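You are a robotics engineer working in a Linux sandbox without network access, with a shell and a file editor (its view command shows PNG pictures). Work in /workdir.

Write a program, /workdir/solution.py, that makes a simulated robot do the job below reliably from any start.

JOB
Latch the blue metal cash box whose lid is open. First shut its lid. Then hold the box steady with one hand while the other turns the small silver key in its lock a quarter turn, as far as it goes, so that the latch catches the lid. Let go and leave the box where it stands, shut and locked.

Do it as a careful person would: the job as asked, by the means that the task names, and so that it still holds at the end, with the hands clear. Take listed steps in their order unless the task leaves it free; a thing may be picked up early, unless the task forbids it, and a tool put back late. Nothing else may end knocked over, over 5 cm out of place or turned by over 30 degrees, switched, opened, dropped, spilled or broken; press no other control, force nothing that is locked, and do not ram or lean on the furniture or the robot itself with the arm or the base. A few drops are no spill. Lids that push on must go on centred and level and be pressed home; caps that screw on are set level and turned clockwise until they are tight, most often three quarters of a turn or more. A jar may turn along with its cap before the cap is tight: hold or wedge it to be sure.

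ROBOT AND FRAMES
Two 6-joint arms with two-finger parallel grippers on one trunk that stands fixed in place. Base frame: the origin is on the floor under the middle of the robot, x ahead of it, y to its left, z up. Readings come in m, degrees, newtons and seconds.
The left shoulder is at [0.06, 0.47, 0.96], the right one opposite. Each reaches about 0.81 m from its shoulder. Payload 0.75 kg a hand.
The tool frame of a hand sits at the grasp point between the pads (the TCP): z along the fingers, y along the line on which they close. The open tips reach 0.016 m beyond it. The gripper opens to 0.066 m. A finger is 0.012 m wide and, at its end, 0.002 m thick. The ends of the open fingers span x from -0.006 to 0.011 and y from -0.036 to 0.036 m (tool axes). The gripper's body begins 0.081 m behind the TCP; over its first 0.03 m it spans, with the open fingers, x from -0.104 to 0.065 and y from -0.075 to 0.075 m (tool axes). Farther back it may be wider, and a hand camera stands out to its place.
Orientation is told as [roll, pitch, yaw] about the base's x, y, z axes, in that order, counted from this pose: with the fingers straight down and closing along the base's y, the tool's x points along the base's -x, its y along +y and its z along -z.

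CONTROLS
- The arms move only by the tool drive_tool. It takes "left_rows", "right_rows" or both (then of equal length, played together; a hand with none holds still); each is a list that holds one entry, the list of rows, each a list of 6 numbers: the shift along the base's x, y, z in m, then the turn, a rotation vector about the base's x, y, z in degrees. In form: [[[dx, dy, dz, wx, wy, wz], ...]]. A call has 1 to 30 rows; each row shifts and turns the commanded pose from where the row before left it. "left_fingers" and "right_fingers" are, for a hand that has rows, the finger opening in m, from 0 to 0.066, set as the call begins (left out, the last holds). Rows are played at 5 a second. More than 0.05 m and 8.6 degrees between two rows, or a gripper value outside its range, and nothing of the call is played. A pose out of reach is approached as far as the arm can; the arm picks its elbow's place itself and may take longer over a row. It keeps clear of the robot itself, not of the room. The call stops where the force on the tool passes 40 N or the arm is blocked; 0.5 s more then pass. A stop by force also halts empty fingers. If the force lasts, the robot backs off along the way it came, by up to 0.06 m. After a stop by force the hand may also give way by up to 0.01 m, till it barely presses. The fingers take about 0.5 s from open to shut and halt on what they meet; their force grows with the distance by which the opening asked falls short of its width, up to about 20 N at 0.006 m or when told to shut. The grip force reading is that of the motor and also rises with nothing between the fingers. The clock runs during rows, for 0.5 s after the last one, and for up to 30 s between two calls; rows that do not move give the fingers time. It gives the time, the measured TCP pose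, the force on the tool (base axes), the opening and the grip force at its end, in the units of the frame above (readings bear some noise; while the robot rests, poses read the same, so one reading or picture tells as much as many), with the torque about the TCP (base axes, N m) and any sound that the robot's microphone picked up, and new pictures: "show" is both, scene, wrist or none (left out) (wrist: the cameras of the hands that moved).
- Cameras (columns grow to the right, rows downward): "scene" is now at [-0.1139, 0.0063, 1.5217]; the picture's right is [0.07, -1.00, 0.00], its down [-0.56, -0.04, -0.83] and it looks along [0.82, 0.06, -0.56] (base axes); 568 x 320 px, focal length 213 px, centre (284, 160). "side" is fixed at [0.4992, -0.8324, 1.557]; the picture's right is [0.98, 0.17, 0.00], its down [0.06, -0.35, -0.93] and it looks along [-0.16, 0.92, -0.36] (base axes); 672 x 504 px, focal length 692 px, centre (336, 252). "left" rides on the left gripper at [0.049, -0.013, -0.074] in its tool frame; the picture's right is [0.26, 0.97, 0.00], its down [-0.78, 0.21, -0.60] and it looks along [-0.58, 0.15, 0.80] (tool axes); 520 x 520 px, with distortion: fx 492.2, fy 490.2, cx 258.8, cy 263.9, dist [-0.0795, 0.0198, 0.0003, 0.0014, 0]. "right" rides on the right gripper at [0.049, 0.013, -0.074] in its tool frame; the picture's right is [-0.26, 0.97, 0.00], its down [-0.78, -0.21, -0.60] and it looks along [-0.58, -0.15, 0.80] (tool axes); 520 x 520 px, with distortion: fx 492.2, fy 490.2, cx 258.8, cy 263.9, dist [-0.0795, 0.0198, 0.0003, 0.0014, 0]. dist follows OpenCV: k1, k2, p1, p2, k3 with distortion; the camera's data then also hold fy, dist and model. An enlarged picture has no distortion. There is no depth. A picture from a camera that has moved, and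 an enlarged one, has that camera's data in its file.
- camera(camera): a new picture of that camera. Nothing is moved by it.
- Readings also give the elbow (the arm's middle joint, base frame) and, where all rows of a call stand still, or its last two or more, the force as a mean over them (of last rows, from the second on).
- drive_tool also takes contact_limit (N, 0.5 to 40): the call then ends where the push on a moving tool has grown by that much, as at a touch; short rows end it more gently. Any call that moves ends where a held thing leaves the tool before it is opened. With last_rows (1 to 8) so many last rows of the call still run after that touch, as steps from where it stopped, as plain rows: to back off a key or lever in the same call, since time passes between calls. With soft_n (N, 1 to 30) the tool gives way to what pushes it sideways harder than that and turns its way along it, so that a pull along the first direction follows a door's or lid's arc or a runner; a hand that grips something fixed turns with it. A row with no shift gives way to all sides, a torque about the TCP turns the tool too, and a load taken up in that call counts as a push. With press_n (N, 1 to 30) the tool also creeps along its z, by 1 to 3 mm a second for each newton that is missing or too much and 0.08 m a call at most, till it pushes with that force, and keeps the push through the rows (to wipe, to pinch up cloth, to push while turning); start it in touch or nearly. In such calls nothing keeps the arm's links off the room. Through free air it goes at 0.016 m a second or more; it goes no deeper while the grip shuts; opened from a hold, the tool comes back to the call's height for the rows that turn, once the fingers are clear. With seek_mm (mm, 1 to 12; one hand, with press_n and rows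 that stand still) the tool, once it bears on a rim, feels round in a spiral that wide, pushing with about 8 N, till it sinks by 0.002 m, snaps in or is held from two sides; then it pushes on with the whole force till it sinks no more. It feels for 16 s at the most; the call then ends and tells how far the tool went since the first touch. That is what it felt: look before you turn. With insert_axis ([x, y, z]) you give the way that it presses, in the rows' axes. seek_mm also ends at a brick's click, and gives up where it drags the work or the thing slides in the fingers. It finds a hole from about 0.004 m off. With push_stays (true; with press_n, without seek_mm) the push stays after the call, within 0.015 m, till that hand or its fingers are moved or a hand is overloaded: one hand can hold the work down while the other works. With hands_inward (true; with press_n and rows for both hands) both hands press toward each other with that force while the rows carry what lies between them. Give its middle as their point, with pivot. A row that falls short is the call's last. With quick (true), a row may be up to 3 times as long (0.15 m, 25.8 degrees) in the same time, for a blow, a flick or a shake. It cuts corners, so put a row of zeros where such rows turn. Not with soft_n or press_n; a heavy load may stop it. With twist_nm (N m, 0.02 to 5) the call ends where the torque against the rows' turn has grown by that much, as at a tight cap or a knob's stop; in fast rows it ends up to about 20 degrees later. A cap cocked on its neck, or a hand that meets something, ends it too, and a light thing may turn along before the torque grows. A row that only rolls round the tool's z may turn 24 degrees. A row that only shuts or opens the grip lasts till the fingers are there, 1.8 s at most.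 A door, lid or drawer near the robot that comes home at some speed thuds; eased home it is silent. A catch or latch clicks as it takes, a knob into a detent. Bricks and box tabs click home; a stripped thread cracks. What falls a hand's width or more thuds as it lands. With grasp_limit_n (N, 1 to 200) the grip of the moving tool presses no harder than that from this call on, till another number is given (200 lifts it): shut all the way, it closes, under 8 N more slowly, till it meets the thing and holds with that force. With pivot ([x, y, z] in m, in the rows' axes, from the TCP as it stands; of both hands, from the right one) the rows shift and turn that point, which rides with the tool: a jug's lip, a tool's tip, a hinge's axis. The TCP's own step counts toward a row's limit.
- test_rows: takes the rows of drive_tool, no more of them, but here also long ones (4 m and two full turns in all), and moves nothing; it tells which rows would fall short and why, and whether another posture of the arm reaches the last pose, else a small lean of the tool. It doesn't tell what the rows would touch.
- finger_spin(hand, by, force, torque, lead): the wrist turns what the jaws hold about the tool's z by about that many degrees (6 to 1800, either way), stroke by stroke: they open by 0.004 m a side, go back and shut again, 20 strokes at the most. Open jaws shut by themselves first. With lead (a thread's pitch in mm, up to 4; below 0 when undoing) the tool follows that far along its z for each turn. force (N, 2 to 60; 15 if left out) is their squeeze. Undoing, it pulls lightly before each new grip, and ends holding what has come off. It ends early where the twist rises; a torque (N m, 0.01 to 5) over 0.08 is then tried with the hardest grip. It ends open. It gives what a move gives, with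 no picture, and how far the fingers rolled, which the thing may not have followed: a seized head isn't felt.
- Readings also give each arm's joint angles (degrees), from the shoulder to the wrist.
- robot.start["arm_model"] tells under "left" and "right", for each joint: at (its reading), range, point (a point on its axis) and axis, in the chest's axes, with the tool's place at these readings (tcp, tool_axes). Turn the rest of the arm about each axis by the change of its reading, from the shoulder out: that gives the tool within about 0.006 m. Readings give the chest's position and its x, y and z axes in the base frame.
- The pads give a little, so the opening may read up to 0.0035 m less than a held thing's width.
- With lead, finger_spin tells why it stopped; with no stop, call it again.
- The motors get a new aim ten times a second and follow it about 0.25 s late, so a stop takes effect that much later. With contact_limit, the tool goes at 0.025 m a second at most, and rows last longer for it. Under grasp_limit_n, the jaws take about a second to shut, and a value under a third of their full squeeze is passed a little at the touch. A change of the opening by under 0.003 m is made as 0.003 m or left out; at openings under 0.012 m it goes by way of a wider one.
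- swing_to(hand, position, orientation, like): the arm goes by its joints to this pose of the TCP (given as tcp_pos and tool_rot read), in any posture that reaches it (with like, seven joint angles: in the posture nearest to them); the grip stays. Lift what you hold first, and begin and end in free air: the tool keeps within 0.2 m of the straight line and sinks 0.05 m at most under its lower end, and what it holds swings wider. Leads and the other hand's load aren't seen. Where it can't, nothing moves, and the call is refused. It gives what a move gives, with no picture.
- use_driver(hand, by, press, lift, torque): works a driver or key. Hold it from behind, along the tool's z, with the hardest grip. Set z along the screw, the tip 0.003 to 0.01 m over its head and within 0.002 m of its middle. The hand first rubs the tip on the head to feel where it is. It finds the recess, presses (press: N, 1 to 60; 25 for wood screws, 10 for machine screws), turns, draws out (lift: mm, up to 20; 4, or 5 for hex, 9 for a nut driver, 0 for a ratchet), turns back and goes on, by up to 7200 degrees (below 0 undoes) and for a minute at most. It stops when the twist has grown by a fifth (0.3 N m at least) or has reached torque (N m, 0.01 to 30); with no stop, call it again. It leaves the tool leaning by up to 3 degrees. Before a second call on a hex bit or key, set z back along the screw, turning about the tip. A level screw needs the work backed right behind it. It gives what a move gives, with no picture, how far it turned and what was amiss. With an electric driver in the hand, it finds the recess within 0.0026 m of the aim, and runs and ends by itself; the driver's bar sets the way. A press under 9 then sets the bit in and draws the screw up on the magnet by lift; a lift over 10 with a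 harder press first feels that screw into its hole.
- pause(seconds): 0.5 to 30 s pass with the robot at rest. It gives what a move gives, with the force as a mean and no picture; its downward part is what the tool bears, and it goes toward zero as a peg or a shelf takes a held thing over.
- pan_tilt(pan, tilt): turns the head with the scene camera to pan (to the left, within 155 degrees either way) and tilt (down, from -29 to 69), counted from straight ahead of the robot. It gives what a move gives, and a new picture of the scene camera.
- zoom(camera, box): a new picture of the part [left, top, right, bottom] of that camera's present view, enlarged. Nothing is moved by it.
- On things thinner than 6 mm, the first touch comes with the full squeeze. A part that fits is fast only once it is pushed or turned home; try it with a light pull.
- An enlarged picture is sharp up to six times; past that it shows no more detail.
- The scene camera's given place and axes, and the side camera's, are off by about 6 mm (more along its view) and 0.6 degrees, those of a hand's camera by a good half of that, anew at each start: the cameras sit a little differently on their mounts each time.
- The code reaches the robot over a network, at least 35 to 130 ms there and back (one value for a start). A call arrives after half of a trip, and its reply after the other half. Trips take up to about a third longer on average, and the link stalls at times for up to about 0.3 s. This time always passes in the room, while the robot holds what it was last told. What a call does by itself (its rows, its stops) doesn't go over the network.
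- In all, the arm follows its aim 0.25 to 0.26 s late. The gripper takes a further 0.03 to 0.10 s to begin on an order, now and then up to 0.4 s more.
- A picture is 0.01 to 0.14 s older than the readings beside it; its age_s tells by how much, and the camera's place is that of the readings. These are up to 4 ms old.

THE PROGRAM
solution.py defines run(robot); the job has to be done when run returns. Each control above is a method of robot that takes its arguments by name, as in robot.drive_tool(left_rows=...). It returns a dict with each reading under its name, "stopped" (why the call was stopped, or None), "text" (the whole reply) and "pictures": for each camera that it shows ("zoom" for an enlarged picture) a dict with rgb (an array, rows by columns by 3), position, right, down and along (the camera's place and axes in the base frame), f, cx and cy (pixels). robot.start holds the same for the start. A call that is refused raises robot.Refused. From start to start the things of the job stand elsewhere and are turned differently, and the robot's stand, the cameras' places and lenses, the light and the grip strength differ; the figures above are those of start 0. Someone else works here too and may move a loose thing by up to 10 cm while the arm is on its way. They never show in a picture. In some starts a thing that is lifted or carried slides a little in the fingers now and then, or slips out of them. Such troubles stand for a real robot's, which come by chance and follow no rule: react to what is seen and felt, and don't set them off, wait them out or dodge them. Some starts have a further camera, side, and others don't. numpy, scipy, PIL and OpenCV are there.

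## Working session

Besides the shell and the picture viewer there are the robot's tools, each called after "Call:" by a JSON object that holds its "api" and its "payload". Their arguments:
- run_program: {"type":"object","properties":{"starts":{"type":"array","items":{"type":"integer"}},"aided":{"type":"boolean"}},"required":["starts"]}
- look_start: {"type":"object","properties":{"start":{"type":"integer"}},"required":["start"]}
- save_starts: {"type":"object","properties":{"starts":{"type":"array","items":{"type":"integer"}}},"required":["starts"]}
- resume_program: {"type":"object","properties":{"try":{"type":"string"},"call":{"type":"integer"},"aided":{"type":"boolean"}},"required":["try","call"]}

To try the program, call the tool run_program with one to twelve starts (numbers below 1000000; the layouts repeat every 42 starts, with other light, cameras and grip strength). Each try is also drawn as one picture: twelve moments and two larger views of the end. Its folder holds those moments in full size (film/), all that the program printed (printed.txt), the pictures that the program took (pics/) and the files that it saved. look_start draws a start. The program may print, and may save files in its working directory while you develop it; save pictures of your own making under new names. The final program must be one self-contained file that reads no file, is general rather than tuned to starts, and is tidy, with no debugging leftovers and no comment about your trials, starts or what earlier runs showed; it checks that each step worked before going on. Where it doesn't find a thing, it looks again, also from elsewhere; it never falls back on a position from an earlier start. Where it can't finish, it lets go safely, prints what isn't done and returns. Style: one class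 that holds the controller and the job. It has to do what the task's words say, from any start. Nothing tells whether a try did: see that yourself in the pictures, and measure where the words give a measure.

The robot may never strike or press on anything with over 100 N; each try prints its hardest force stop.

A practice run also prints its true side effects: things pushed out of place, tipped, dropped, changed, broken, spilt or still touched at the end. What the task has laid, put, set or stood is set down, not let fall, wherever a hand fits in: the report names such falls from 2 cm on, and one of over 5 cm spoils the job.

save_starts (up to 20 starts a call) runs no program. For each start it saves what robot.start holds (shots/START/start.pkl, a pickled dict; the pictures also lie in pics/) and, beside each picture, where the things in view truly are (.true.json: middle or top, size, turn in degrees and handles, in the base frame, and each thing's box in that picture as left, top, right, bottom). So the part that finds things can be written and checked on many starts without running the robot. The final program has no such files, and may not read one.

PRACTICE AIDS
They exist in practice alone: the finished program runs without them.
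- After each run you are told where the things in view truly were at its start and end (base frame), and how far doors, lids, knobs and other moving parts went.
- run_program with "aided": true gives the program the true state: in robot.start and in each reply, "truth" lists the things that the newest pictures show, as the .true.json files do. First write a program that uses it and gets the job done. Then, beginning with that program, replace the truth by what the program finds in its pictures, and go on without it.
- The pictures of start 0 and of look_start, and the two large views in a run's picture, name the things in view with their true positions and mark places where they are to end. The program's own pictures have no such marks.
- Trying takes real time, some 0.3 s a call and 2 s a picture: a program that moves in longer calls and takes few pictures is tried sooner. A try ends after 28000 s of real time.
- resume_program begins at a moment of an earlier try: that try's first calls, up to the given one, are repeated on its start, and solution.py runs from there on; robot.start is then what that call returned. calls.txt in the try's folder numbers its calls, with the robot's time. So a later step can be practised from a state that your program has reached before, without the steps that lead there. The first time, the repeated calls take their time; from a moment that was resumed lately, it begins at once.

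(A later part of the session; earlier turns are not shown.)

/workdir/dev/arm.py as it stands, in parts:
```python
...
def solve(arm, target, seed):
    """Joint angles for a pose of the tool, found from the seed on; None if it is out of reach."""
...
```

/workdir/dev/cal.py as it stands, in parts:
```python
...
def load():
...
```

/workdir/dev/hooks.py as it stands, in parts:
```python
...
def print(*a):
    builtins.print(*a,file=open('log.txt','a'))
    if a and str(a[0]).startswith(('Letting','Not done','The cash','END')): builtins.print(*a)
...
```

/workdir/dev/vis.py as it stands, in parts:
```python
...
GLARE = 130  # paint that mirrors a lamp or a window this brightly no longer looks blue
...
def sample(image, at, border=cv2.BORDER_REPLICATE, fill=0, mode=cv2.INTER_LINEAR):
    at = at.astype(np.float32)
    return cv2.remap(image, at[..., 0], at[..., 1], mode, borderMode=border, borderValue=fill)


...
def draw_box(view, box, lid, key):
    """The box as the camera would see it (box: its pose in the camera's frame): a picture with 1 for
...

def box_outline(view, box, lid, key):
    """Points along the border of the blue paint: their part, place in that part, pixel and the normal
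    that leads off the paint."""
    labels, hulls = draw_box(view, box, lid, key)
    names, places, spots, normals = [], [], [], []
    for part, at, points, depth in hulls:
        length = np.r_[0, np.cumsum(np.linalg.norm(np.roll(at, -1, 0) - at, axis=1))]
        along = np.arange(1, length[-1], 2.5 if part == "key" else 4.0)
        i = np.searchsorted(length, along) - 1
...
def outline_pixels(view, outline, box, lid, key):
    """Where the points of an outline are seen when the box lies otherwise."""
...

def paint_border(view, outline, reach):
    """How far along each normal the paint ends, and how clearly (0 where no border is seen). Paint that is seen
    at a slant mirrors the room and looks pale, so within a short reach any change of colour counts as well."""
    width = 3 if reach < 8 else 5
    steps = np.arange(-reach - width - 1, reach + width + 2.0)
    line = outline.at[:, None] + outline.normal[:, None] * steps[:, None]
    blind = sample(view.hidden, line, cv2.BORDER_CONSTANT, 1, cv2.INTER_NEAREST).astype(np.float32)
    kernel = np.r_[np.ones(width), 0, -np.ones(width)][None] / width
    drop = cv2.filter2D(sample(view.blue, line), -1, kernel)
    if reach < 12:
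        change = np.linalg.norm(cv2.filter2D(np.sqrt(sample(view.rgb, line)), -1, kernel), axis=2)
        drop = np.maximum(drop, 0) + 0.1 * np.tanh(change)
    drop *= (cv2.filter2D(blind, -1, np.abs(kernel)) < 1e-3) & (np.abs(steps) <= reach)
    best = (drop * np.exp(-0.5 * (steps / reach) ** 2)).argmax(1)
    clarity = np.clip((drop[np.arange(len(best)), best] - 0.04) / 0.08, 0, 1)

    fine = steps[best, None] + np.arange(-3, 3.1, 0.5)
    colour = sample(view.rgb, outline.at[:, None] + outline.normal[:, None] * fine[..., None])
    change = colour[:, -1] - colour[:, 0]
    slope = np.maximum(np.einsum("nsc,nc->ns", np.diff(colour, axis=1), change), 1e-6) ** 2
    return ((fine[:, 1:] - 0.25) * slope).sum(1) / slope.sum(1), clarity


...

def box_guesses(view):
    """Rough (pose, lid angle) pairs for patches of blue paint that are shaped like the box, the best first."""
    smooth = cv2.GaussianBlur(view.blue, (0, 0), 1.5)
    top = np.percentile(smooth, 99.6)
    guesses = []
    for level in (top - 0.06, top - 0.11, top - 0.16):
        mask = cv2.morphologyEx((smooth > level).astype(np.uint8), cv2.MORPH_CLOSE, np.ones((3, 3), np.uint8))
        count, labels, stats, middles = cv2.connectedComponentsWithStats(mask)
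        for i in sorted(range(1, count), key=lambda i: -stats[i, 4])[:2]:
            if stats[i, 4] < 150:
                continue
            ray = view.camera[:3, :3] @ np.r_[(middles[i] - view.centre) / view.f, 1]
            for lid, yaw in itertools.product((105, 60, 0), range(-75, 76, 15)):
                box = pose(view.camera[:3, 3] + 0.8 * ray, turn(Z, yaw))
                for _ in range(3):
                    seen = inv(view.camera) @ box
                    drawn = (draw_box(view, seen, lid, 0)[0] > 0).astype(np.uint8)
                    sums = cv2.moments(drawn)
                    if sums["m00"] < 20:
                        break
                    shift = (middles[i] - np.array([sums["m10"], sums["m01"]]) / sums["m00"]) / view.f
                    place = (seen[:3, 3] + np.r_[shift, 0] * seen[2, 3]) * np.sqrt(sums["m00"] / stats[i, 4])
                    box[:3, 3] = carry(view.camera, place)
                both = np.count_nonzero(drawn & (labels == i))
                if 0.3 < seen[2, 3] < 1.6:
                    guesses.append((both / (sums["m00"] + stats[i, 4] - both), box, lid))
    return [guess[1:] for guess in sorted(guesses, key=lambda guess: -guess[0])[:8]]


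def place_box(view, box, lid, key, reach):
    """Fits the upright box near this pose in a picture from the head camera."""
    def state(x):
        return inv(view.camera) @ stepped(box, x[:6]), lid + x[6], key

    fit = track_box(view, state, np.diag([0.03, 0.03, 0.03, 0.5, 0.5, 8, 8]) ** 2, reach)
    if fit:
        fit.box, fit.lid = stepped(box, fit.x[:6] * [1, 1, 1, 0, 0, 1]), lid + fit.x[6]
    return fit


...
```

View /tmp/m.png

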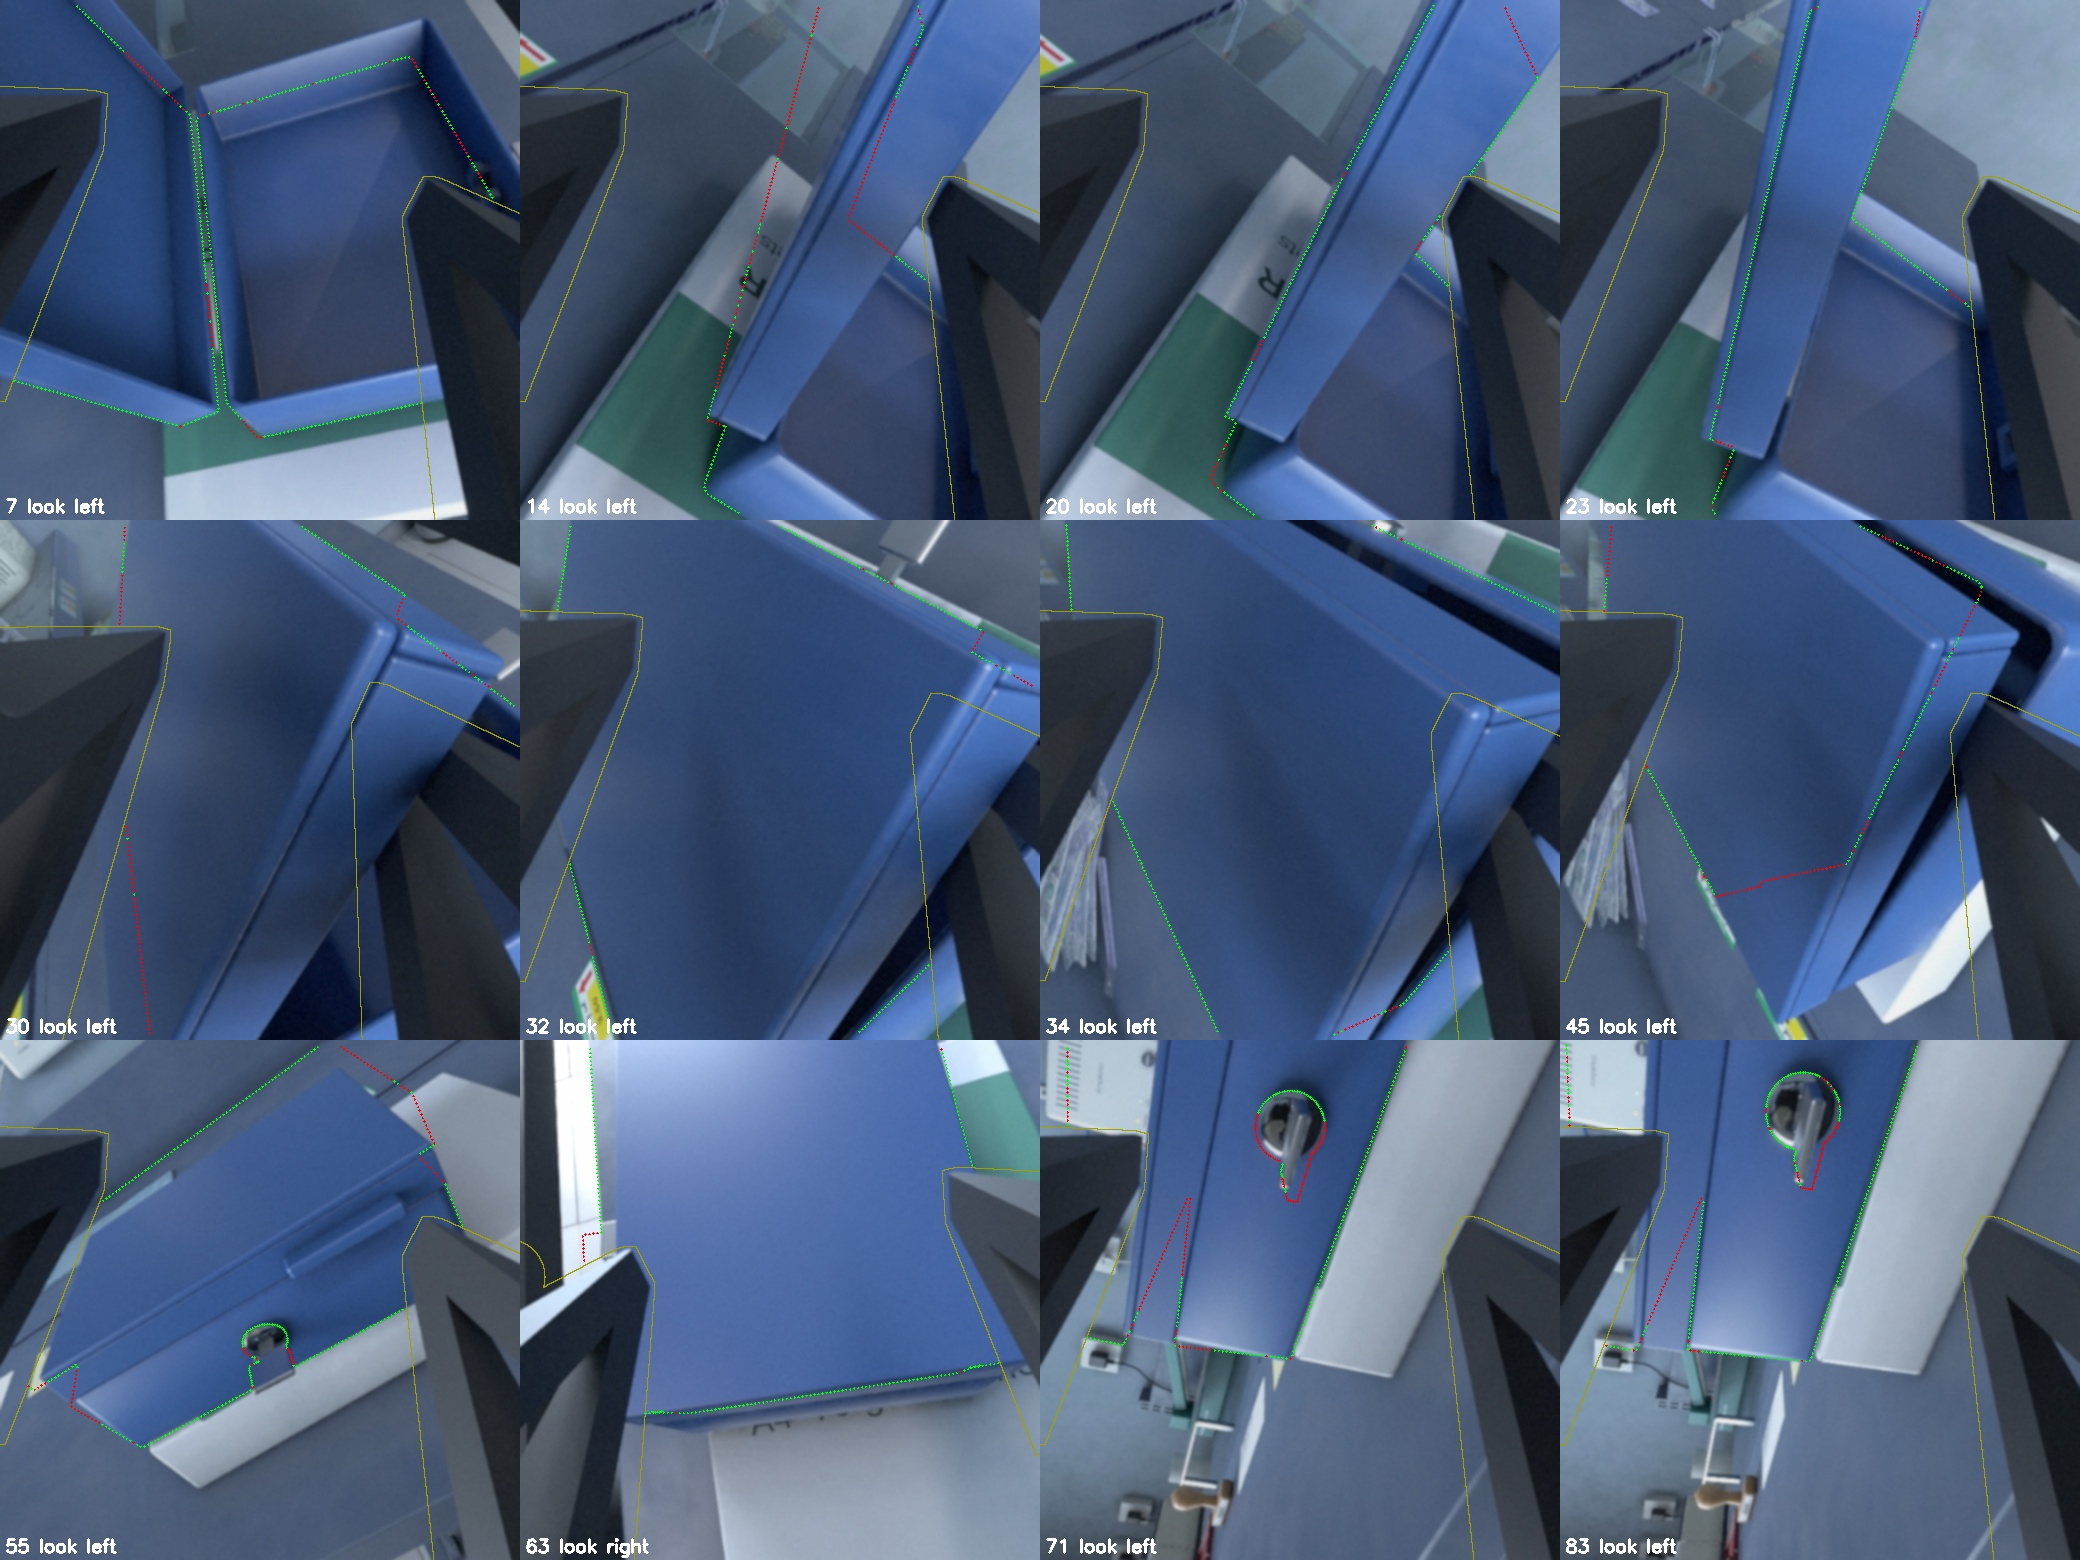

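```bash
cd /workdir/dev; cat off.py; cat > t23.py <<'E'
import pickle,glob,numpy as np
np.set_printoptions(precision=2,suppress=True,linewidth=200)
R=[]
for f in sorted(glob.glob('../runs/01[5-8]_*/moves.pkl')):
    with open(f,'rb') as h:
        while True:
            try: r=pickle.load(h); r['run']=f.split('/')[2]; R.append(r)
            except EOFError: break
free=[r for r in R if 'press_n' not in r['opts'] and r['run']!='018_start30']
L=np.array([r['lead1'] for r in free])
for q in (0,0.5,2,10,50,90,98,99.5,100): print(q,np.percentile(L,q,axis=0))
for r in R:
    if r['run']=='018_start30' and 28<=r['n']<=45: print(r['n'],r['lead1'],None if r['err'] is None else r['err']*[1e3,1e3,1e3,1,1,1],r['F'])
print()
for r in free:
    if r['lead1'][1]>0.3 or abs(r['lead1'][4])>2 or abs(r['lead1'][3])>2.5 : print(r['run'],r['n'],r['opts'],r['lead1'],r['F'])
E
python3 t23.py | head -90; ls ../runs/01[4-8]_*/fit_*.pkl | wc -l; du -sh ../runs; df -h /workdir | tail -1
```

```text
# offline: a fake robot from a saved start
import pickle, json
src=''.join(open('/workdir/dev/'+f).read() for f in ('vis.py','arm.py','grips.py','ctl.py'))
import os
if os.path.exists('/workdir/dev/job.py'): src+=open('/workdir/dev/job.py').read()
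exec(src)
for _n in ('note','note_key','note_watch','note_turn'): setattr(CashBoxJob,_n,lambda *a:None)
np.set_printoptions(precision=3,suppress=True,linewidth=220)
class Fake:
    class Refused(Exception): pass
    def __init__(s,n): s.start=pickle.load(open(f'/workdir/shots/{n}/start.pkl','rb'))
def truebox(n):
    import glob
    f=sorted(glob.glob(f'/workdir/shots/{n}/**/*scene.true.json',recursive=True))[0]
    t=json.load(open(f)); t=t if isinstance(t,list) else t.get('things',t)
    b=[x for x in t if x['name']=='cash box' or x['name']=='cash_box'][0]
    return pose(np.array(b['centre'])+[0,0,.026],turn(Z,b['yaw']+90))
def job(n):
    global fit_mount
    fit_mount=lambda v,m,o:(m,1.0)
    J=CashBoxJob(Fake(n)); J.box=truebox(n); J.lid=105.; return J
0 [ -0.44  -3.79 -13.42 -10.69  -1.04  -1.25]
0.5 [ -0.4   -3.34 -11.96  -7.02  -0.77  -1.06]
2 [-0.29 -3.16 -9.71 -2.82 -0.69 -0.78]
10 [-0.2  -2.83 -0.99 -0.64 -0.44 -0.5 ]
50 [ 0.04 -1.86 -0.34  0.06 -0.04 -0.07]
90 [ 0.28 -0.14  0.36  0.68  0.44  0.49]
98 [0.4  0.15 0.6  1.04 7.1  4.34]
99.5 [0.43 1.22 0.77 1.16 9.39 8.87]
100 [ 0.48  2.15  1.04  1.33 11.2  12.94]
28 [-0.05 -2.77  0.47  0.28  0.5  -0.72] [ 3.72 -1.98 -8.6   0.49  1.04  0.13] [22.5, -6.6, -0.1]
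29 [ 0.18 -2.63  0.02  0.53  0.43 -0.3 ] [-1.29  1.5  -3.16  0.52 -0.24 -0.32] [21.2, -5.9, -0.9]
31 [ 0.18 -2.69  0.1   0.43 -0.06 -0.36] [  3.05  -0.12 -12.64   0.98   1.4   -0.04] [19.8, -3.7, -0.9]
33 [ 0.21 -2.57 -0.23  0.45  0.12 -0.05] [-0.11  1.17 -1.43  0.5  -0.14  0.05] [20.6, -4.9, -1.5]
35 [ 0.65 -1.88 -0.09  0.37 -0.11  0.09] [ 1.22  3.19  5.15 -0.19 -0.67  0.44] [17.7, -2.5, 2.6]
36 [ 0.85  0.42 -0.19 -0.15 -0.02  0.46] [ 0.28  1.06  5.71 -0.67 -0.67  0.27] [-0.7, 4.8, 9.1]
37 [ 1.    1.03 -0.32 -0.58  0.15  0.8 ] [ 0.19  0.96  5.22 -0.58 -0.67  0.24] [-6.6, 8.6, 8.6]
38 [ 1.05  1.51 -0.01 -0.39  0.27  0.15] [ 0.62  0.57  5.16 -0.11 -0.27  0.35] [-11.5, 11.1, 12.0]
39 [ 0.9   1.72  0.35 -0.55  0.36  0.01] [ 0.27 -2.07  5.6  -0.81 -0.37  0.11] [-3.6, 7.8, 16.9]
40 [ 0.75  1.92  0.63 -1.23  0.42  0.42] [-0.03 -1.97  5.2  -0.81 -0.55 -0.11] [-1.5, 4.7, 19.7]
41 [ 0.63  2.12  0.84 -1.8   0.42  0.99] [-0.42 -1.57  4.6  -0.72 -0.64 -0.24] [4.6, 2.1, 23.1]
42 [ 0.5   2.31  1.08 -2.27  0.4   1.51] [-0.42 -1.47  4.3  -0.62 -0.64 -0.27] [3.6, -0.1, 25.8]
43 [-0.83 -0.47  0.68 -1.11  0.27  0.02] [-7.61 -2.18  0.37  0.81 -0.67 -1.34] [14.8, -11.6, 12.2]
44 [-0.37 -2.53 -0.77  0.52  0.22 -0.21] [  2.68   5.2  -15.14   1.91   1.41   0.07] [0.9, -1.7, -11.7]

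015_start19 86 [] [-0.05 -0.58 -9.7  -2.8   7.02  4.48] [-10.2, -6.6, -9.4]
015_start26 70 [] [ 0.14 -1.32 -7.51 -5.06  4.78  7.21] [-13.0, 9.7, -7.2]
015_start27 79 [] [ -0.04  -1.89 -11.88  -9.36  10.17  10.97] [-7.3, -9.1, -5.9]
015_start31 83 [] [  0.04  -1.83 -12.86  -4.03  11.2    5.16] [1.1, -0.8, -4.3]
015_start5 74 [] [  0.04  -1.98 -11.89  -8.62   8.68  11.23] [-9.4, 7.8, -9.3]
015_start6 75 [] [ 0.19 -0.65 -8.68 -1.36  6.64  2.62] [-7.0, -6.4, -9.3]
016_start1 72 [] [  0.04   1.25 -12.02  -0.87   9.12   2.47] [-12.5, 10.3, -11.3]
016_start10 71 [] [ 0.01 -0.63 -7.28 -1.91  5.46  3.11] [-8.1, -11.3, -8.7]
016_start12 74 [] [ -0.08  -0.89 -12.31  -2.68   9.61   5.98] [-4.4, 3.8, -8.8]
016_start13 60 ['rest'] [ 0.09  0.32 -0.97 -0.5   0.44 -0.29] [1.3, 5.6, 4.9]
016_start13 83 [] [  0.15   1.48 -10.83  -0.97   7.46   3.99] [-14.3, 8.8, -10.7]
016_start14 74 [] [-0.   -1.09 -4.68 -2.51  2.87  3.71] [-10.8, 7.8, -6.5]
016_start4 76 [] [  0.08  -3.79  -8.78 -10.69   6.25  12.94] [0.7, -1.3, -7.7]
016_start8 77 [] [ 0.13 -3.19 -6.86 -5.88  5.3   6.98] [-1.0, -0.2, -8.1]
016_start9 72 [] [  0.04   1.12 -11.84  -1.23   9.1    2.67] [-11.0, 8.3, -11.9]
017_start11 99 [] [-0.08 -0.59 -6.49 -2.24  4.91  3.58] [-13.2, -8.6, -8.1]
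017_start11 148 [] [-0.02  0.14 -7.07 -2.14  5.12  3.71] [-18.9, -12.1, -8.6]
017_start11 193 [] [ 0.09 -1.23 -7.37 -2.91  5.79  4.02] [-5.8, -4.5, -7.3]
017_start11 241 [] [ 0.03 -0.57 -6.99 -0.97  5.62  1.19] [-9.1, -8.1, -8.0]
017_start16 94 [] [ 0.17 -2.99 -6.55 -5.13  4.69  6.39] [0.3, 0.9, -8.4]
017_start16 142 [] [ 0.17 -3.33 -6.21 -4.69  4.76  5.91] [1.6, 1.0, -8.2]
017_start16 191 [] [ 0.06 -1.52 -6.34 -3.05  3.81  5.61] [-9.5, -8.4, -7.2]
017_start16 251 [] [ 0.02  0.38 -9.72 -0.26  7.95  0.66] [-6.1, 4.4, -9.3]
017_start17 104 [] [ 0.03 -0.73 -6.06 -1.99  4.02  3.29] [-11.1, 9.6, -9.3]
017_start17 147 [] [ 0.12 -1.19 -5.81 -2.2   3.8   3.65] [-9.3, 6.6, -9.8]
017_start17 194 [] [ -0.15   2.15 -11.81  -0.24   8.78   0.35] [-15.3, -13.5, -11.8]
017_start17 269 [] [  0.07   1.   -13.42  -0.57  10.64   1.74] [-8.5, -8.0, -10.2]
018_start18 67 [] [ -0.02   1.19 -11.77  -0.88   8.49   3.43] [-9.6, 6.7, -10.0]
018_start20 70 [] [-0.   -0.95 -6.37 -2.39  4.45  4.01] [-7.2, 7.6, -8.7]
018_start21 74 [] [ 0.04  0.23 -8.   -2.12  5.71  3.63] [-15.3, -17.2, -9.6]
018_start22 71 [] [ 0.08 -1.2  -5.45 -3.76  3.27  4.98] [-8.1, 5.7, -7.3]
018_start23 74 [] [-0.02 -2.86 -6.43 -4.44  4.75  5.81] [-1.6, -2.0, -9.4]
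018_start24 77 [] [  0.01   1.27 -10.46  -0.37   7.55   3.37] [-14.4, 10.4, -10.8]
018_start25 79 [] [  0.03   0.18 -11.3   -2.41   8.42   4.31] [-11.0, -6.1, -10.6]
018_start28 73 [] [  0.06  -2.34 -10.12  -7.96   7.52  10.26] [-5.5, -5.3, -6.2]
018_start29 71 [] [-0.01 -1.28 -6.31 -2.95  5.07  4.23] [-8.2, -9.8, -8.9]
806
2.0G	../runs
/dev/vda        252G  3.6G   78G   5% /
```

```bash
cd /workdir/dev; cat > bench.py <<'E'
import pickle,glob,sys,os,time
import numpy as np, cv2
def load_vis(path='/workdir/dev/vis.py'):
    g={}; exec(open(path).read(),g); return g
def getview(d,V):
    from types import SimpleNamespace
    rgb=d['rgb'].astype(np.float32)
    v=SimpleNamespace(rgb=rgb,f=d['f'],centre=d['centre'],size=np.array(rgb.shape[1::-1]),hidden=d['hidden'].copy(),camera=np.eye(4))
    v.blue=np.log((rgb[...,2]+8)/(rgb[...,1]+8))
    return v
def looks(pattern='/workdir/runs/01[4-8]_*/fit_*.pkl',kind='look'):
    for f in sorted(glob.glob(pattern)):
        d=pickle.load(open(f,'rb'))
        if d['what'].startswith(kind): d['file']=f; yield d
E
cat > t24.py <<'E'
from bench import *
V=load_vis()
ims=[]
for n in (7,14,23,30,34,55,63,71):
    d=pickle.load(open(f'../runs/018_start30/fit_{n:03d}.pkl','rb')); v=getview(d,V)
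    b=cv2.applyColorMap(np.clip((v.blue+0.1)/0.8*255,0,255).astype(np.uint8),cv2.COLORMAP_TURBO)
    ims.append(cv2.resize(b,(390,390)))
cv2.imwrite('/tmp/m.png',np.vstack([np.hstack(ims[:4]),np.hstack(ims[4:])]))
E
python3 t24.py
```

```text
(no output)
```

View /tmp/m.png

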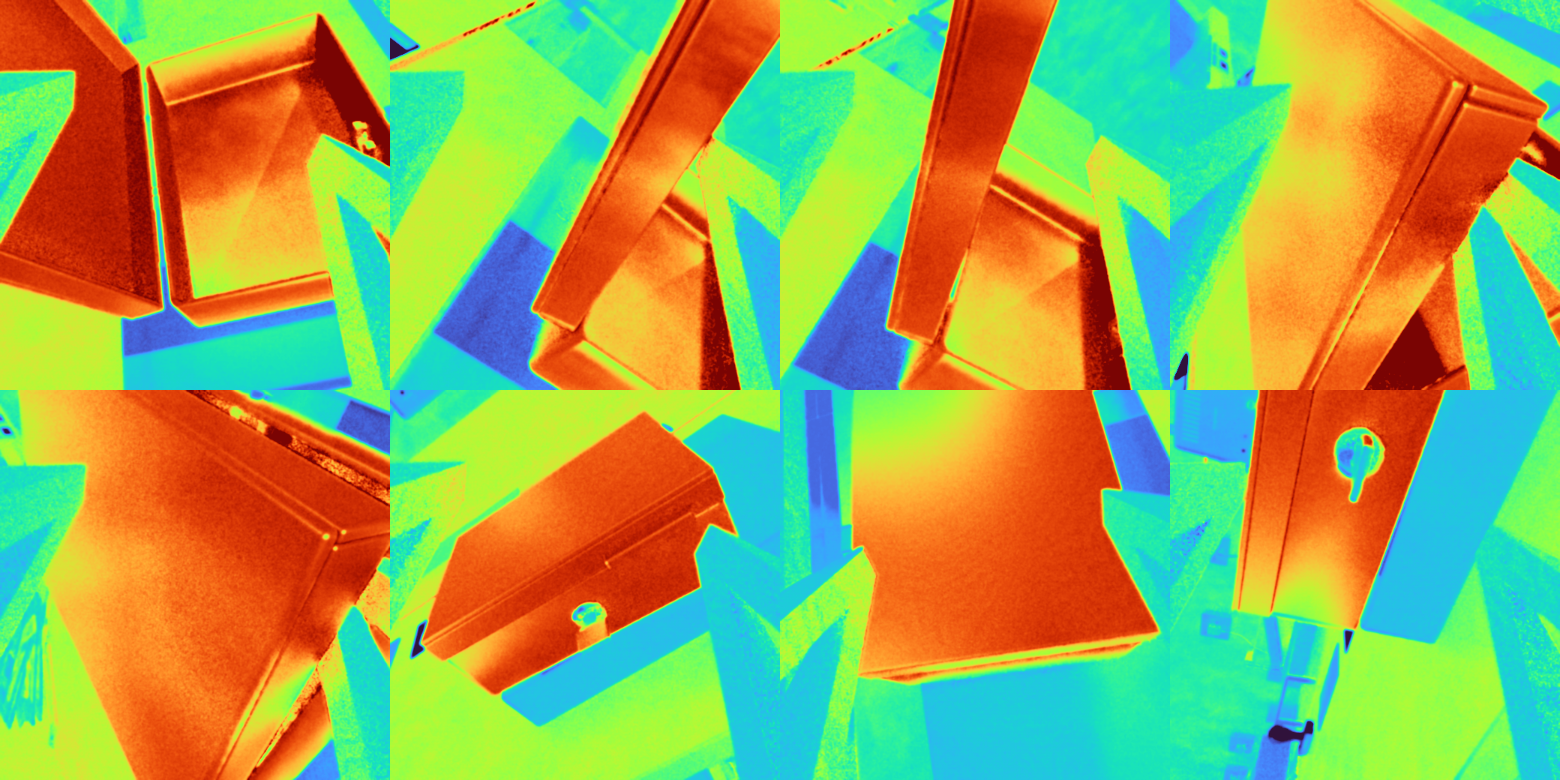

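```bash
cd /workdir/dev; cat > t25.py <<'E'
from bench import *
V=load_vis(); np.set_printoptions(precision=2,suppress=True,linewidth=200)
rows=[]
for kind in ('look','place'):
  rows=[]
  for d in looks(kind=kind):
    if 'start30' in d['file'] or d['match']<0.75: continue
    v=getview(d,V)
    lab,_=V['draw_box'](v,*d['state'])
    free=(v.hidden==0)&(v.rgb.sum(2)>3)
    k=np.ones((7,7),np.uint8)
    m=(lab==1).astype(np.uint8); mm=(lab>0).astype(np.uint8)
    inside=(cv2.erode(m,k)>0)&free; outside=(cv2.dilate(mm,k)==0)&free
    near_out=outside&(cv2.dilate(mm,np.ones((61,61),np.uint8))>0); near_in=inside&(cv2.erode(m,np.ones((41,41),np.uint8))==0)
    b=cv2.GaussianBlur(v.blue,(0,0),1.5)
    if inside.sum()<500 or outside.sum()<500: continue
    vals=b[free]
    q=np.clip((vals+0.3)*200,0,255).astype(np.uint8); otsu=cv2.threshold(q[None],0,255,cv2.THRESH_OTSU)[0]/200-0.3
    ts=np.arange(-.1,.7,.01); err=[(b[near_in]<t).mean()+2*(b[near_out]>t).mean() for t in ts]
    rows.append((d['file'],np.r_[np.percentile(b[near_in],[10,50,90]),np.percentile(b[near_out],[50,90,98]),np.percentile(vals,[10,95,98]),otsu,ts[np.argmin(err)],min(err),inside.sum()/free.sum()]))
  A=np.array([r[1] for r in rows]); pickle.dump(rows,open(f'/tmp/stats_{kind}.pkl','wb'))
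  print(kind,len(A),'in10 in50 in90 out50 out90 out98 all10 all95 all98 otsu best err area')
  for q in (0,2,10,50,90,98,100): print(q,np.percentile(A,q,axis=0))
  for name,t in (('p95-.2',A[:,7]-.2),('p98-.22',A[:,8]-.22),('otsu',A[:,9]),('mid',(A[:,7]+A[:,6])/2),('.6',.6*A[:,7]+.4*A[:,6])):
    print(name,'t-out98',np.percentile(t-A[:,5],[0,2,10,50]),'t-out90',np.percentile(t-A[:,4],[0,2,10,50]),'in50-t',np.percentile(A[:,1]-t,[0,2,10,50]))
E
python3 t25.py
```

```text
look 428 in10 in50 in90 out50 out90 out98 all10 all95 all98 otsu best err area
0 [-0.01  0.09  0.41  0.01  0.09  0.09 -0.12  0.46  0.5   0.24  0.12  0.    0.21]
2 [ 0.02  0.37  0.49  0.05  0.14  0.16 -0.03  0.5   0.52  0.26  0.19  0.    0.25]
10 [0.16 0.44 0.53 0.09 0.18 0.2  0.05 0.54 0.55 0.3  0.22 0.   0.29]
50 [0.38 0.52 0.59 0.16 0.27 0.3  0.13 0.6  0.62 0.36 0.32 0.04 0.46]
90 [0.48 0.59 0.73 0.26 0.35 0.37 0.22 0.66 0.74 0.41 0.39 0.25 0.76]
98 [0.54 0.63 0.85 0.32 0.39 0.47 0.3  0.7  0.83 0.45 0.46 0.44 0.82]
100 [0.6  0.68 0.9  0.35 0.6  0.69 0.33 0.76 0.88 0.5  0.55 0.85 0.87]
p95-.2 t-out98 [-0.23 -0.07  0.04  0.1 ] t-out90 [-0.17  0.03  0.06  0.14] in50-t [-0.26 -0.01  0.05  0.13]
p98-.22 t-out98 [-0.21 -0.07  0.04  0.11] t-out90 [-0.15  0.03  0.06  0.15] in50-t [-0.25 -0.09 -0.    0.12]
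otsu t-out98 [-0.3  -0.08  0.01  0.06] t-out90 [-0.17  0.01  0.04  0.09] in50-t [-0.22  0.04  0.1   0.16]
mid t-out98 [-0.27 -0.1   0.    0.07] t-out90 [-0.12  0.    0.03  0.11] in50-t [-0.23  0.02  0.06  0.16]
.6 t-out98 [-0.22 -0.05  0.05  0.12] t-out90 [-0.09  0.05  0.08  0.15] in50-t [-0.27 -0.02  0.02  0.11]
place 291 in10 in50 in90 out50 out90 out98 all10 all95 all98 otsu best err area
0 [0.4  0.46 0.54 0.11 0.25 0.26 0.07 0.32 0.43 0.16 0.28 0.   0.02]
2 [0.4  0.49 0.54 0.12 0.26 0.26 0.07 0.54 0.55 0.25 0.29 0.   0.07]
10 [0.44 0.53 0.57 0.13 0.27 0.29 0.09 0.55 0.56 0.35 0.33 0.   0.11]
50 [0.55 0.59 0.63 0.2  0.33 0.35 0.14 0.61 0.62 0.42 0.41 0.   0.13]
90 [0.6  0.63 0.67 0.31 0.37 0.39 0.17 0.65 0.66 0.45 0.47 0.01 0.22]
98 [0.61 0.65 0.7  0.33 0.38 0.42 0.19 0.67 0.69 0.47 0.53 0.03 0.23]
100 [0.64 0.66 0.72 0.34 0.38 0.44 0.2  0.69 0.7  0.48 0.56 0.04 0.28]
p95-.2 t-out98 [-0.23 -0.02  0.02  0.06] t-out90 [-0.18  0.02  0.05  0.08] in50-t [0.12 0.14 0.16 0.2 ]
p98-.22 t-out98 [-0.18 -0.02  0.01  0.05] t-out90 [-0.13  0.02  0.04  0.07] in50-t [0.11 0.12 0.16 0.2 ]
otsu t-out98 [-0.2  -0.12  0.04  0.07] t-out90 [-0.15 -0.1   0.06  0.09] in50-t [0.12 0.14 0.16 0.18]
mid t-out98 [-0.13 -0.03 -0.    0.03] t-out90 [-0.07  0.01  0.02  0.05] in50-t [0.15 0.17 0.2  0.22]
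.6 t-out98 [-0.11  0.01  0.04  0.07] t-out90 [-0.06  0.06  0.07  0.1 ] in50-t [0.1  0.13 0.15 0.17]
```

```bash
cd /workdir/dev; cat > t26.py <<'E'
from bench import *
V=load_vis()
rows=pickle.load(open('/tmp/stats_look.pkl','rb'))
rows.sort(key=lambda r:-r[1][11])
pick=[r for r in rows[:24:2]]+sorted(rows,key=lambda r:-r[1][5])[:4]
ims=[]
for f,a in pick:
    d=pickle.load(open(f,'rb')); v=getview(d,V)
    b=cv2.applyColorMap(np.clip((v.blue-a[9]+0.3)/0.6*255,0,255).astype(np.uint8),cv2.COLORMAP_TURBO)
    im=(255*(v.rgb[:,:,::-1]/255.).clip(0,1)**.75).astype(np.uint8).copy()
    o=V['box_outline'](v,*d['state'])
    for p in o.at:
        cv2.circle(im,tuple(np.round(p).astype(int)),1,(0,255,0),-1); cv2.circle(b,tuple(np.round(p).astype(int)),1,(0,0,0),-1)
    cv2.putText(im,f.split('/')[-2][4:]+' '+str(d['n']),(5,500),0,1.2,(0,255,255),2)
    ims.append(np.hstack([cv2.resize(im,(240,240),interpolation=cv2.INTER_AREA),cv2.resize(b,(240,240),interpolation=cv2.INTER_AREA)]))
cv2.imwrite('/tmp/m.png',np.vstack([np.hstack(ims[i:i+4]) for i in range(0,16,4)]))
E
python3 t26.py
```

```text
(no output)
```

View /tmp/m.png

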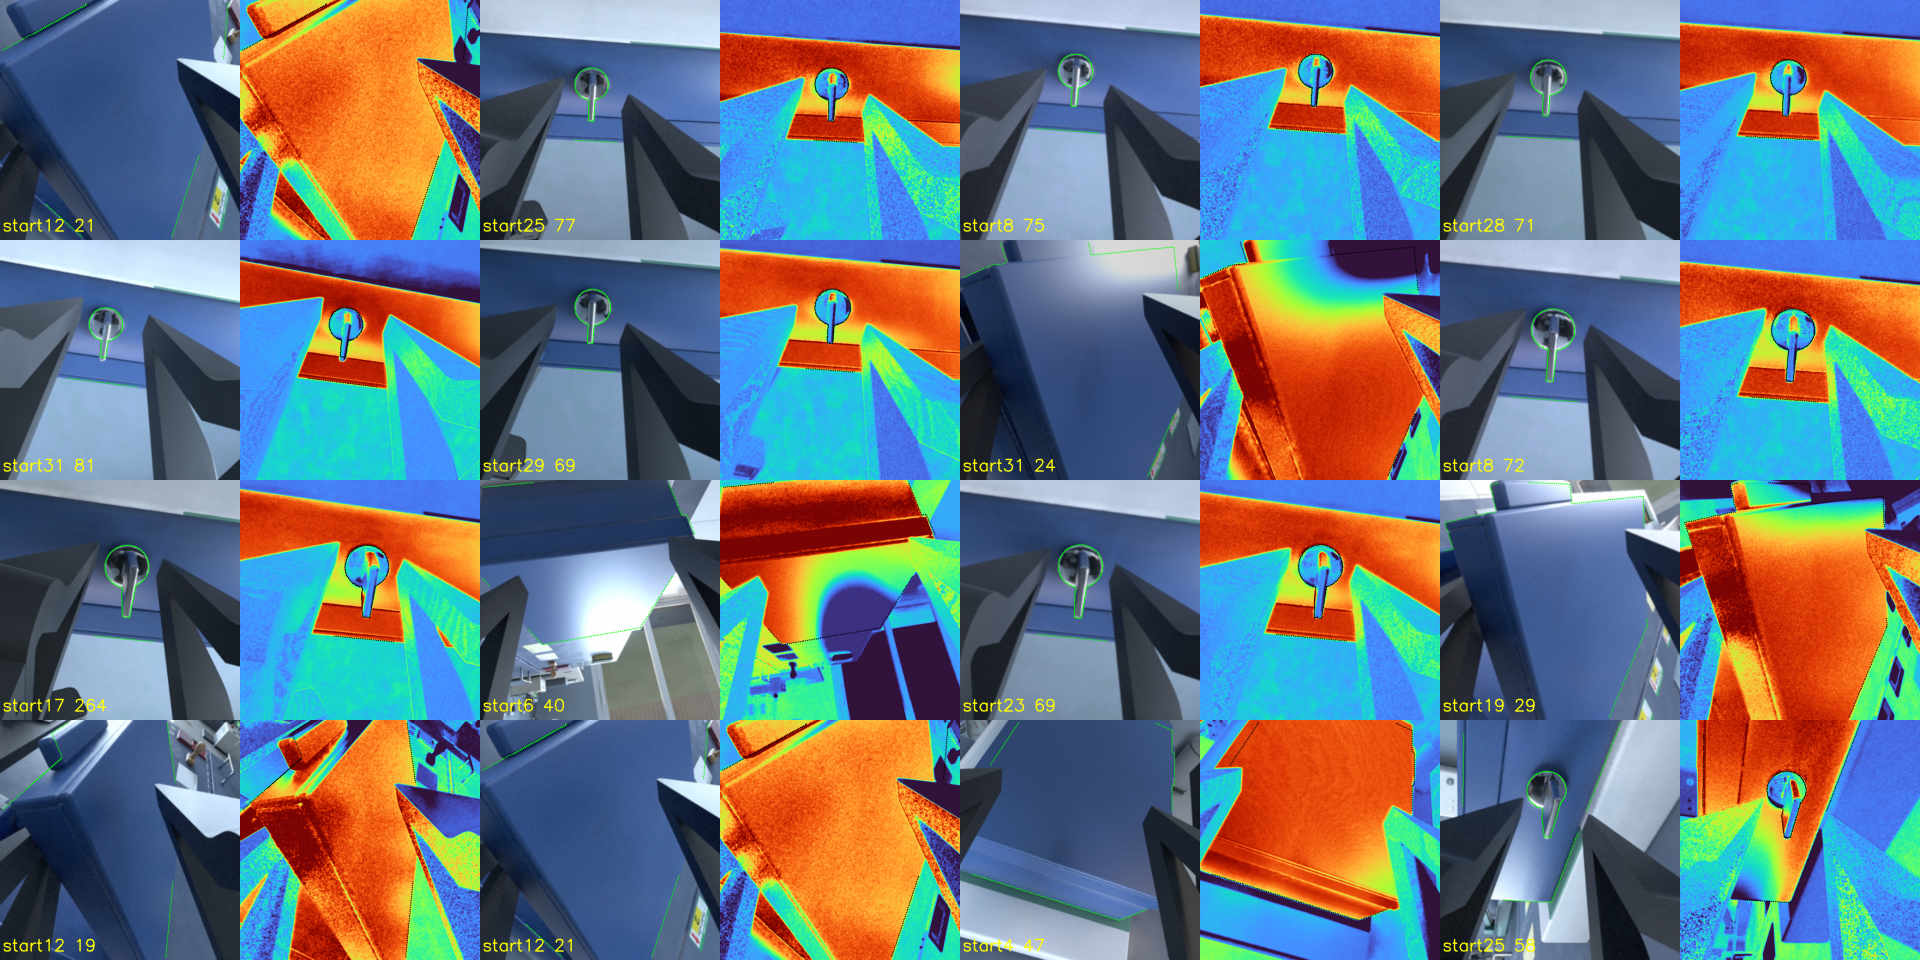

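```bash
cd /workdir/dev; cp vis.py vis_old4.py
python3 - <<'E'
s=open('vis.py').read()
a=s.index("def paint_border(view, outline, reach):"); b=s.index("def box_guesses(view):")
new='''def mark_paint(view):
    """Gives the view a map that is 1 on blue paint, -1 off it and near 0 where that cannot be told."""
    smooth = cv2.GaussianBlur(view.blue, (0, 0), 1.5)
    free = (view.hidden == 0) & (view.rgb.sum(2) > 10)
    levels = np.clip((smooth[free] + 0.1) * 300, 0, 255).astype(np.uint8)
    level = cv2.threshold(np.r_[levels, np.uint8(0)], 0, 255, cv2.THRESH_OTSU)[0] / 300 - 0.1
    paint = np.tanh((smooth - level) / 0.06) * free
    view.paint = np.where(view.rgb.min(2) > GLARE, np.maximum(paint, -0.3), paint).astype(np.float32)


def rough_border(view, outline, reach):
    """How far along each normal the paint ends, and how clearly. Where all is paint or all is not, it is the whole reach."""
    steps = np.linspace(-reach, reach, 41)
    line = outline.at[:, None] + outline.normal[:, None] * steps[:, None]
    gain = np.cumsum(sample(view.paint, line, cv2.BORDER_CONSTANT), axis=1)
    best = (gain - np.abs(steps) * 4 / reach).argmax(1)
    return steps[best], np.clip(np.ptp(gain, axis=1) / 12, 0, 1)


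def fine_border(view, outline, reach):
    """As rough_border, to a fraction of a pixel. Paint that is seen at a slant mirrors the room and looks
    pale, so any change of colour counts as well, unless there is paint beyond it."""
    width = 3 if reach < 8 else 5
    steps = np.arange(-reach - width - 1, reach + width + 2.0)
    line = outline.at[:, None] + outline.normal[:, None] * steps[:, None]
    blind = sample(view.hidden, line, cv2.BORDER_CONSTANT, 1, cv2.INTER_NEAREST).astype(np.float32)
    kernel = np.r_[np.ones(width), 0, -np.ones(width)][None] / width
    change = np.linalg.norm(cv2.filter2D(np.sqrt(sample(view.rgb, line)), -1, kernel), axis=2)
    drop = np.maximum(cv2.filter2D(sample(view.blue, line), -1, kernel), 0) + 0.1 * np.tanh(change)
    beyond = sample(view.paint, line + 4 * outline.normal[:, None])
    drop *= np.clip(1.3 - 1.3 * beyond, 0, 1) * (cv2.filter2D(blind, -1, np.abs(kernel)) < 1e-3) * (np.abs(steps) <= reach)
    best = (drop * np.exp(-0.5 * (steps / reach) ** 2)).argmax(1)
    clarity = np.clip((drop[np.arange(len(best)), best] - 0.04) / 0.08, 0, 1)

    fine = steps[best, None] + np.arange(-3, 3.1, 0.5)
    colour = sample(view.rgb, outline.at[:, None] + outline.normal[:, None] * fine[..., None])
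    change = colour[:, -1] - colour[:, 0]
    slope = np.maximum(np.einsum("nsc,nc->ns", np.diff(colour, axis=1), change), 1e-6) ** 2
    return ((fine[:, 1:] - 0.25) * slope).sum(1) / slope.sum(1), clarity


def fit_box(view, state, start, root, reaches):
    """Fits the outline of the box to the picture. state(x) gives the box's pose in the camera's frame,
    the lid's angle and the key's; x is expected near zero, with the covariance root @ root.T."""
    x = np.array(start, float)
    for reach in reaches:
        outline = box_outline(view, *state(x))
        if outline is None or len(outline.at) < 25:
            return None
        offset, clarity = (rough_border if reach > 10 else fine_border)(view, outline, reach)
        moved = np.array([outline_pixels(view, outline, *state(x + 1e-3 * step)) for step in root.T])
        slopes = ((moved - outline.at) * outline.normal).sum(2).T / 1e-3
        move, scale = np.zeros(len(x)), max(reach / (2.5 if reach > 10 else 4), 0.8)
        for _ in range(6):
            weight = clarity / (1 + ((offset - slopes @ move) / scale) ** 2) / min(4 * scale, 24) ** 2
            firmness = slopes.T @ (slopes * weight[:, None]) + np.eye(len(x))
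            move = np.linalg.solve(firmness, slopes.T @ (weight * offset) - np.linalg.solve(root, x))
        x += root @ move
    agrees = (np.abs(offset - slopes @ move) < 2.0) & (clarity > 0.2)
    glare = sample(view.rgb, (outline.at - 4 * outline.normal)[None])[0].min(1) > GLARE
    cover = view.paint[draw_box(view, *state(x))[0] == 1].sum() / (np.maximum(view.paint, 0).sum() + 1)
    return SimpleNamespace(x=x, covariance=root @ np.linalg.solve(firmness, root.T), slopes=slopes, cover=cover,
                           support=agrees.sum(), match=agrees.sum() / np.where(glare & ~agrees, 0.3, 1).sum(),
                           agrees=agrees, outline=outline,  # DEV
                           surprise=np.sum(np.linalg.solve(root, x) ** 2))


def best_fit(fits):
    return max(filter(None, fits), key=lambda fit: fit.match + fit.cover - 0.004 * fit.surprise, default=None)


def track_box(view, state, covariance):
    """The best fit of the box near where state puts it; None if it is out of view."""
    mark_paint(view)
    root = np.linalg.cholesky(covariance)
    zero, fine = np.zeros(len(root)), (8, 6, 4, 3, 3)
    rough = (96, 96, 64, 64, 48, 32, 24, 16, 12)
    fit = best_fit(fit_box(view, state, zero, root, rough[first:] + fine) for first in (0, 4, 7, 9))
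    # Other poses give nearly the same outline: start again from those along which it changes least.
    for _ in range(2):
        if fit is None:
            break
        rates, ways = np.linalg.eigh(fit.slopes.T @ fit.slopes / len(fit.slopes))
        steps = [root @ ways[:, i] * min(12 / rates[i] ** 0.5, 2) for i in np.flatnonzero(rates > 1)[:3]]
        again = best_fit([fit] + [fit_box(view, state, fit.x + far * step, root, rough[first:] + fine)
                                  for step in steps for far, first in ((-1, 6), (-0.4, 9), (0.4, 9), (1, 6))])
        fit, gain = again, again.match - fit.match
        if gain < 0.03:
            break
    return fit


'''
s=s[:a]+new+s[b:]
s=s.replace("def place_box(view, box, lid, key, reach):","def place_box(view, box, lid, key):").replace("8, 8]) ** 2, reach)","8, 8]) ** 2)")
open('vis.py','w').write(s)
E
cat >> bench.py <<'E'
TCP=np.array([0,0.0,0.085])
SD=np.array([.014,.014,.014,2.8,2.8,2.8,3.0])
def make_state(V,st):
    box,lid,key=st
    def state(x):
        R=cv2.Rodrigues(np.radians(x[3:6]))[0]
        return V['pose'](TCP+x[:3]-R@TCP,R)@box, lid+x[6], key
    return state
def deviation(V,v,a,b):
    """rms pixel distance of outline a's points (along normals) when the box lies as b"""
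    o=V['box_outline'](v,*a)
    if o is None or not len(o.at): return 99.
    d=((V['outline_pixels'](v,o,*b)-o.at)*o.normal).sum(1)
    return float(np.sqrt((d**2).mean()))
def tcp_shift(V,a,b):
    return np.linalg.norm(V['carry'](V['inv'](a[0]),TCP)-V['carry'](V['inv'](b[0]),TCP))*1e3
def over(V,v,sts,cols=((0,255,0),(0,0,255),(255,255,0)),label=''):
    im=(255*(v.rgb[:,:,::-1]/255.).clip(0,1)**.75).astype(np.uint8).copy()
    for st,c in list(zip(sts,cols))[::-1]:
        o=V['box_outline'](v,*st)
        if o is not None:
            for p in o.at: cv2.circle(im,tuple(np.round(p).astype(int)),2,c,-1)
    cv2.putText(im,label,(5,500),0,.8,(0,255,255),2)
    return im
def sheet(ims,cols,size,out='/tmp/m.png'):
    ims=[cv2.resize(i,(size,size),interpolation=cv2.INTER_AREA) for i in ims]
    while len(ims)%cols: ims.append(np.zeros_like(ims[0]))
    cv2.imwrite(out,np.vstack([np.hstack(ims[i:i+cols]) for i in range(0,len(ims),cols)]))
E
cat > t27.py <<'E'
# reference fits: many starts round the stored state, true lid and key
from bench import *
from multiprocessing import Pool
cv2.setNumThreads(1)
V=load_vis()
def work(f):
    d=pickle.load(open(f,'rb'))
    if not d['what'].startswith('look'): return None
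    v=getview(d,V); box,lid,key=d['state']; t=d['truth']
    key=90-t['key'] if 'key' in t else key
    st=make_state(V,(box,t.get('lid',lid),key))
    t0=time.time()
    fit=V['track_box'](v,st,np.diag(SD*[1,1,1,1,1,1,.3])**2)
    if fit is None: return None
    ref=st(fit.x)
    return dict(file=f,ref=ref,match=fit.match,cover=fit.cover,support=fit.support,old=d['match'],dev=deviation(V,v,ref,d['state']),shift=tcp_shift(V,ref,d['state']),dl=ref[1]-t.get('lid',lid),oldl=lid-t.get('lid',lid),t=time.time()-t0)
if __name__=='__main__':
    R=[r for r in Pool(2).map(work,sorted(glob.glob('/workdir/runs/01[4-9]_*/fit_*.pkl')),8) if r]
    pickle.dump(R,open('refs.pkl','wb'))
    for k in ('match','old','cover','support','dev','shift','dl','oldl','t'): print(k,np.percentile([r[k] for r in R],[0,1,5,25,50,75,95,99,100]).round(2))
E
OMP_NUM_THREADS=1 OPENBLAS_NUM_THREADS=1 timeout 560 python3 t27.py
```

```text
match [0.59 0.8  0.83 0.9  0.94 0.97 1.   1.   1.  ]
old [0.38 0.56 0.7  0.86 0.92 0.96 0.99 1.   1.  ]
cover [0.66 0.76 0.83 0.92 0.96 0.98 0.99 1.   1.  ]
support [ 82.    94.5  140.75 176.75 214.5  264.   303.   342.25 381.  ]
dev [1.000e-02 3.000e-02 6.000e-02 2.200e-01 7.900e-01 1.710e+00 9.160e+00
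 3.293e+01 7.078e+01]
shift [3.000e-02 5.000e-02 1.400e-01 6.600e-01 1.400e+00 2.630e+00 7.110e+00
 2.092e+01 5.962e+01]
dl [-1.14 -1.   -0.63 -0.29 -0.01  0.21  0.48  0.62  0.81]
oldl [-5.24 -2.73 -1.32 -0.43  0.06  0.54  2.13  7.58 12.97]
t [0.15 0.17 0.18 0.2  0.22 0.24 0.27 0.33 0.43]
```

```bash
cd /workdir/dev; cat > t28.py <<'E'
from bench import *
V=load_vis(); R=pickle.load(open('refs.pkl','rb'))
pick=sorted(R,key=lambda r:-r['dev'])[:34]; pick+=[r for r in sorted(R,key=lambda r:r['match'])[:6] if not any(r is p for p in pick)]
ims=[]
for r in pick[:35]:
    d=pickle.load(open(r['file'],'rb')); v=getview(d,V)
    ims.append(over(V,v,[r['ref'],d['state']],label='%s %d m%.2f c%.2f %.0fmm'%(r['file'].split('/')[-2][9:],d['n'],r['match'],r['cover'],r['shift'])))
sheet(ims,7,290)
E
python3 t28.py
```

```text
(no output)
```

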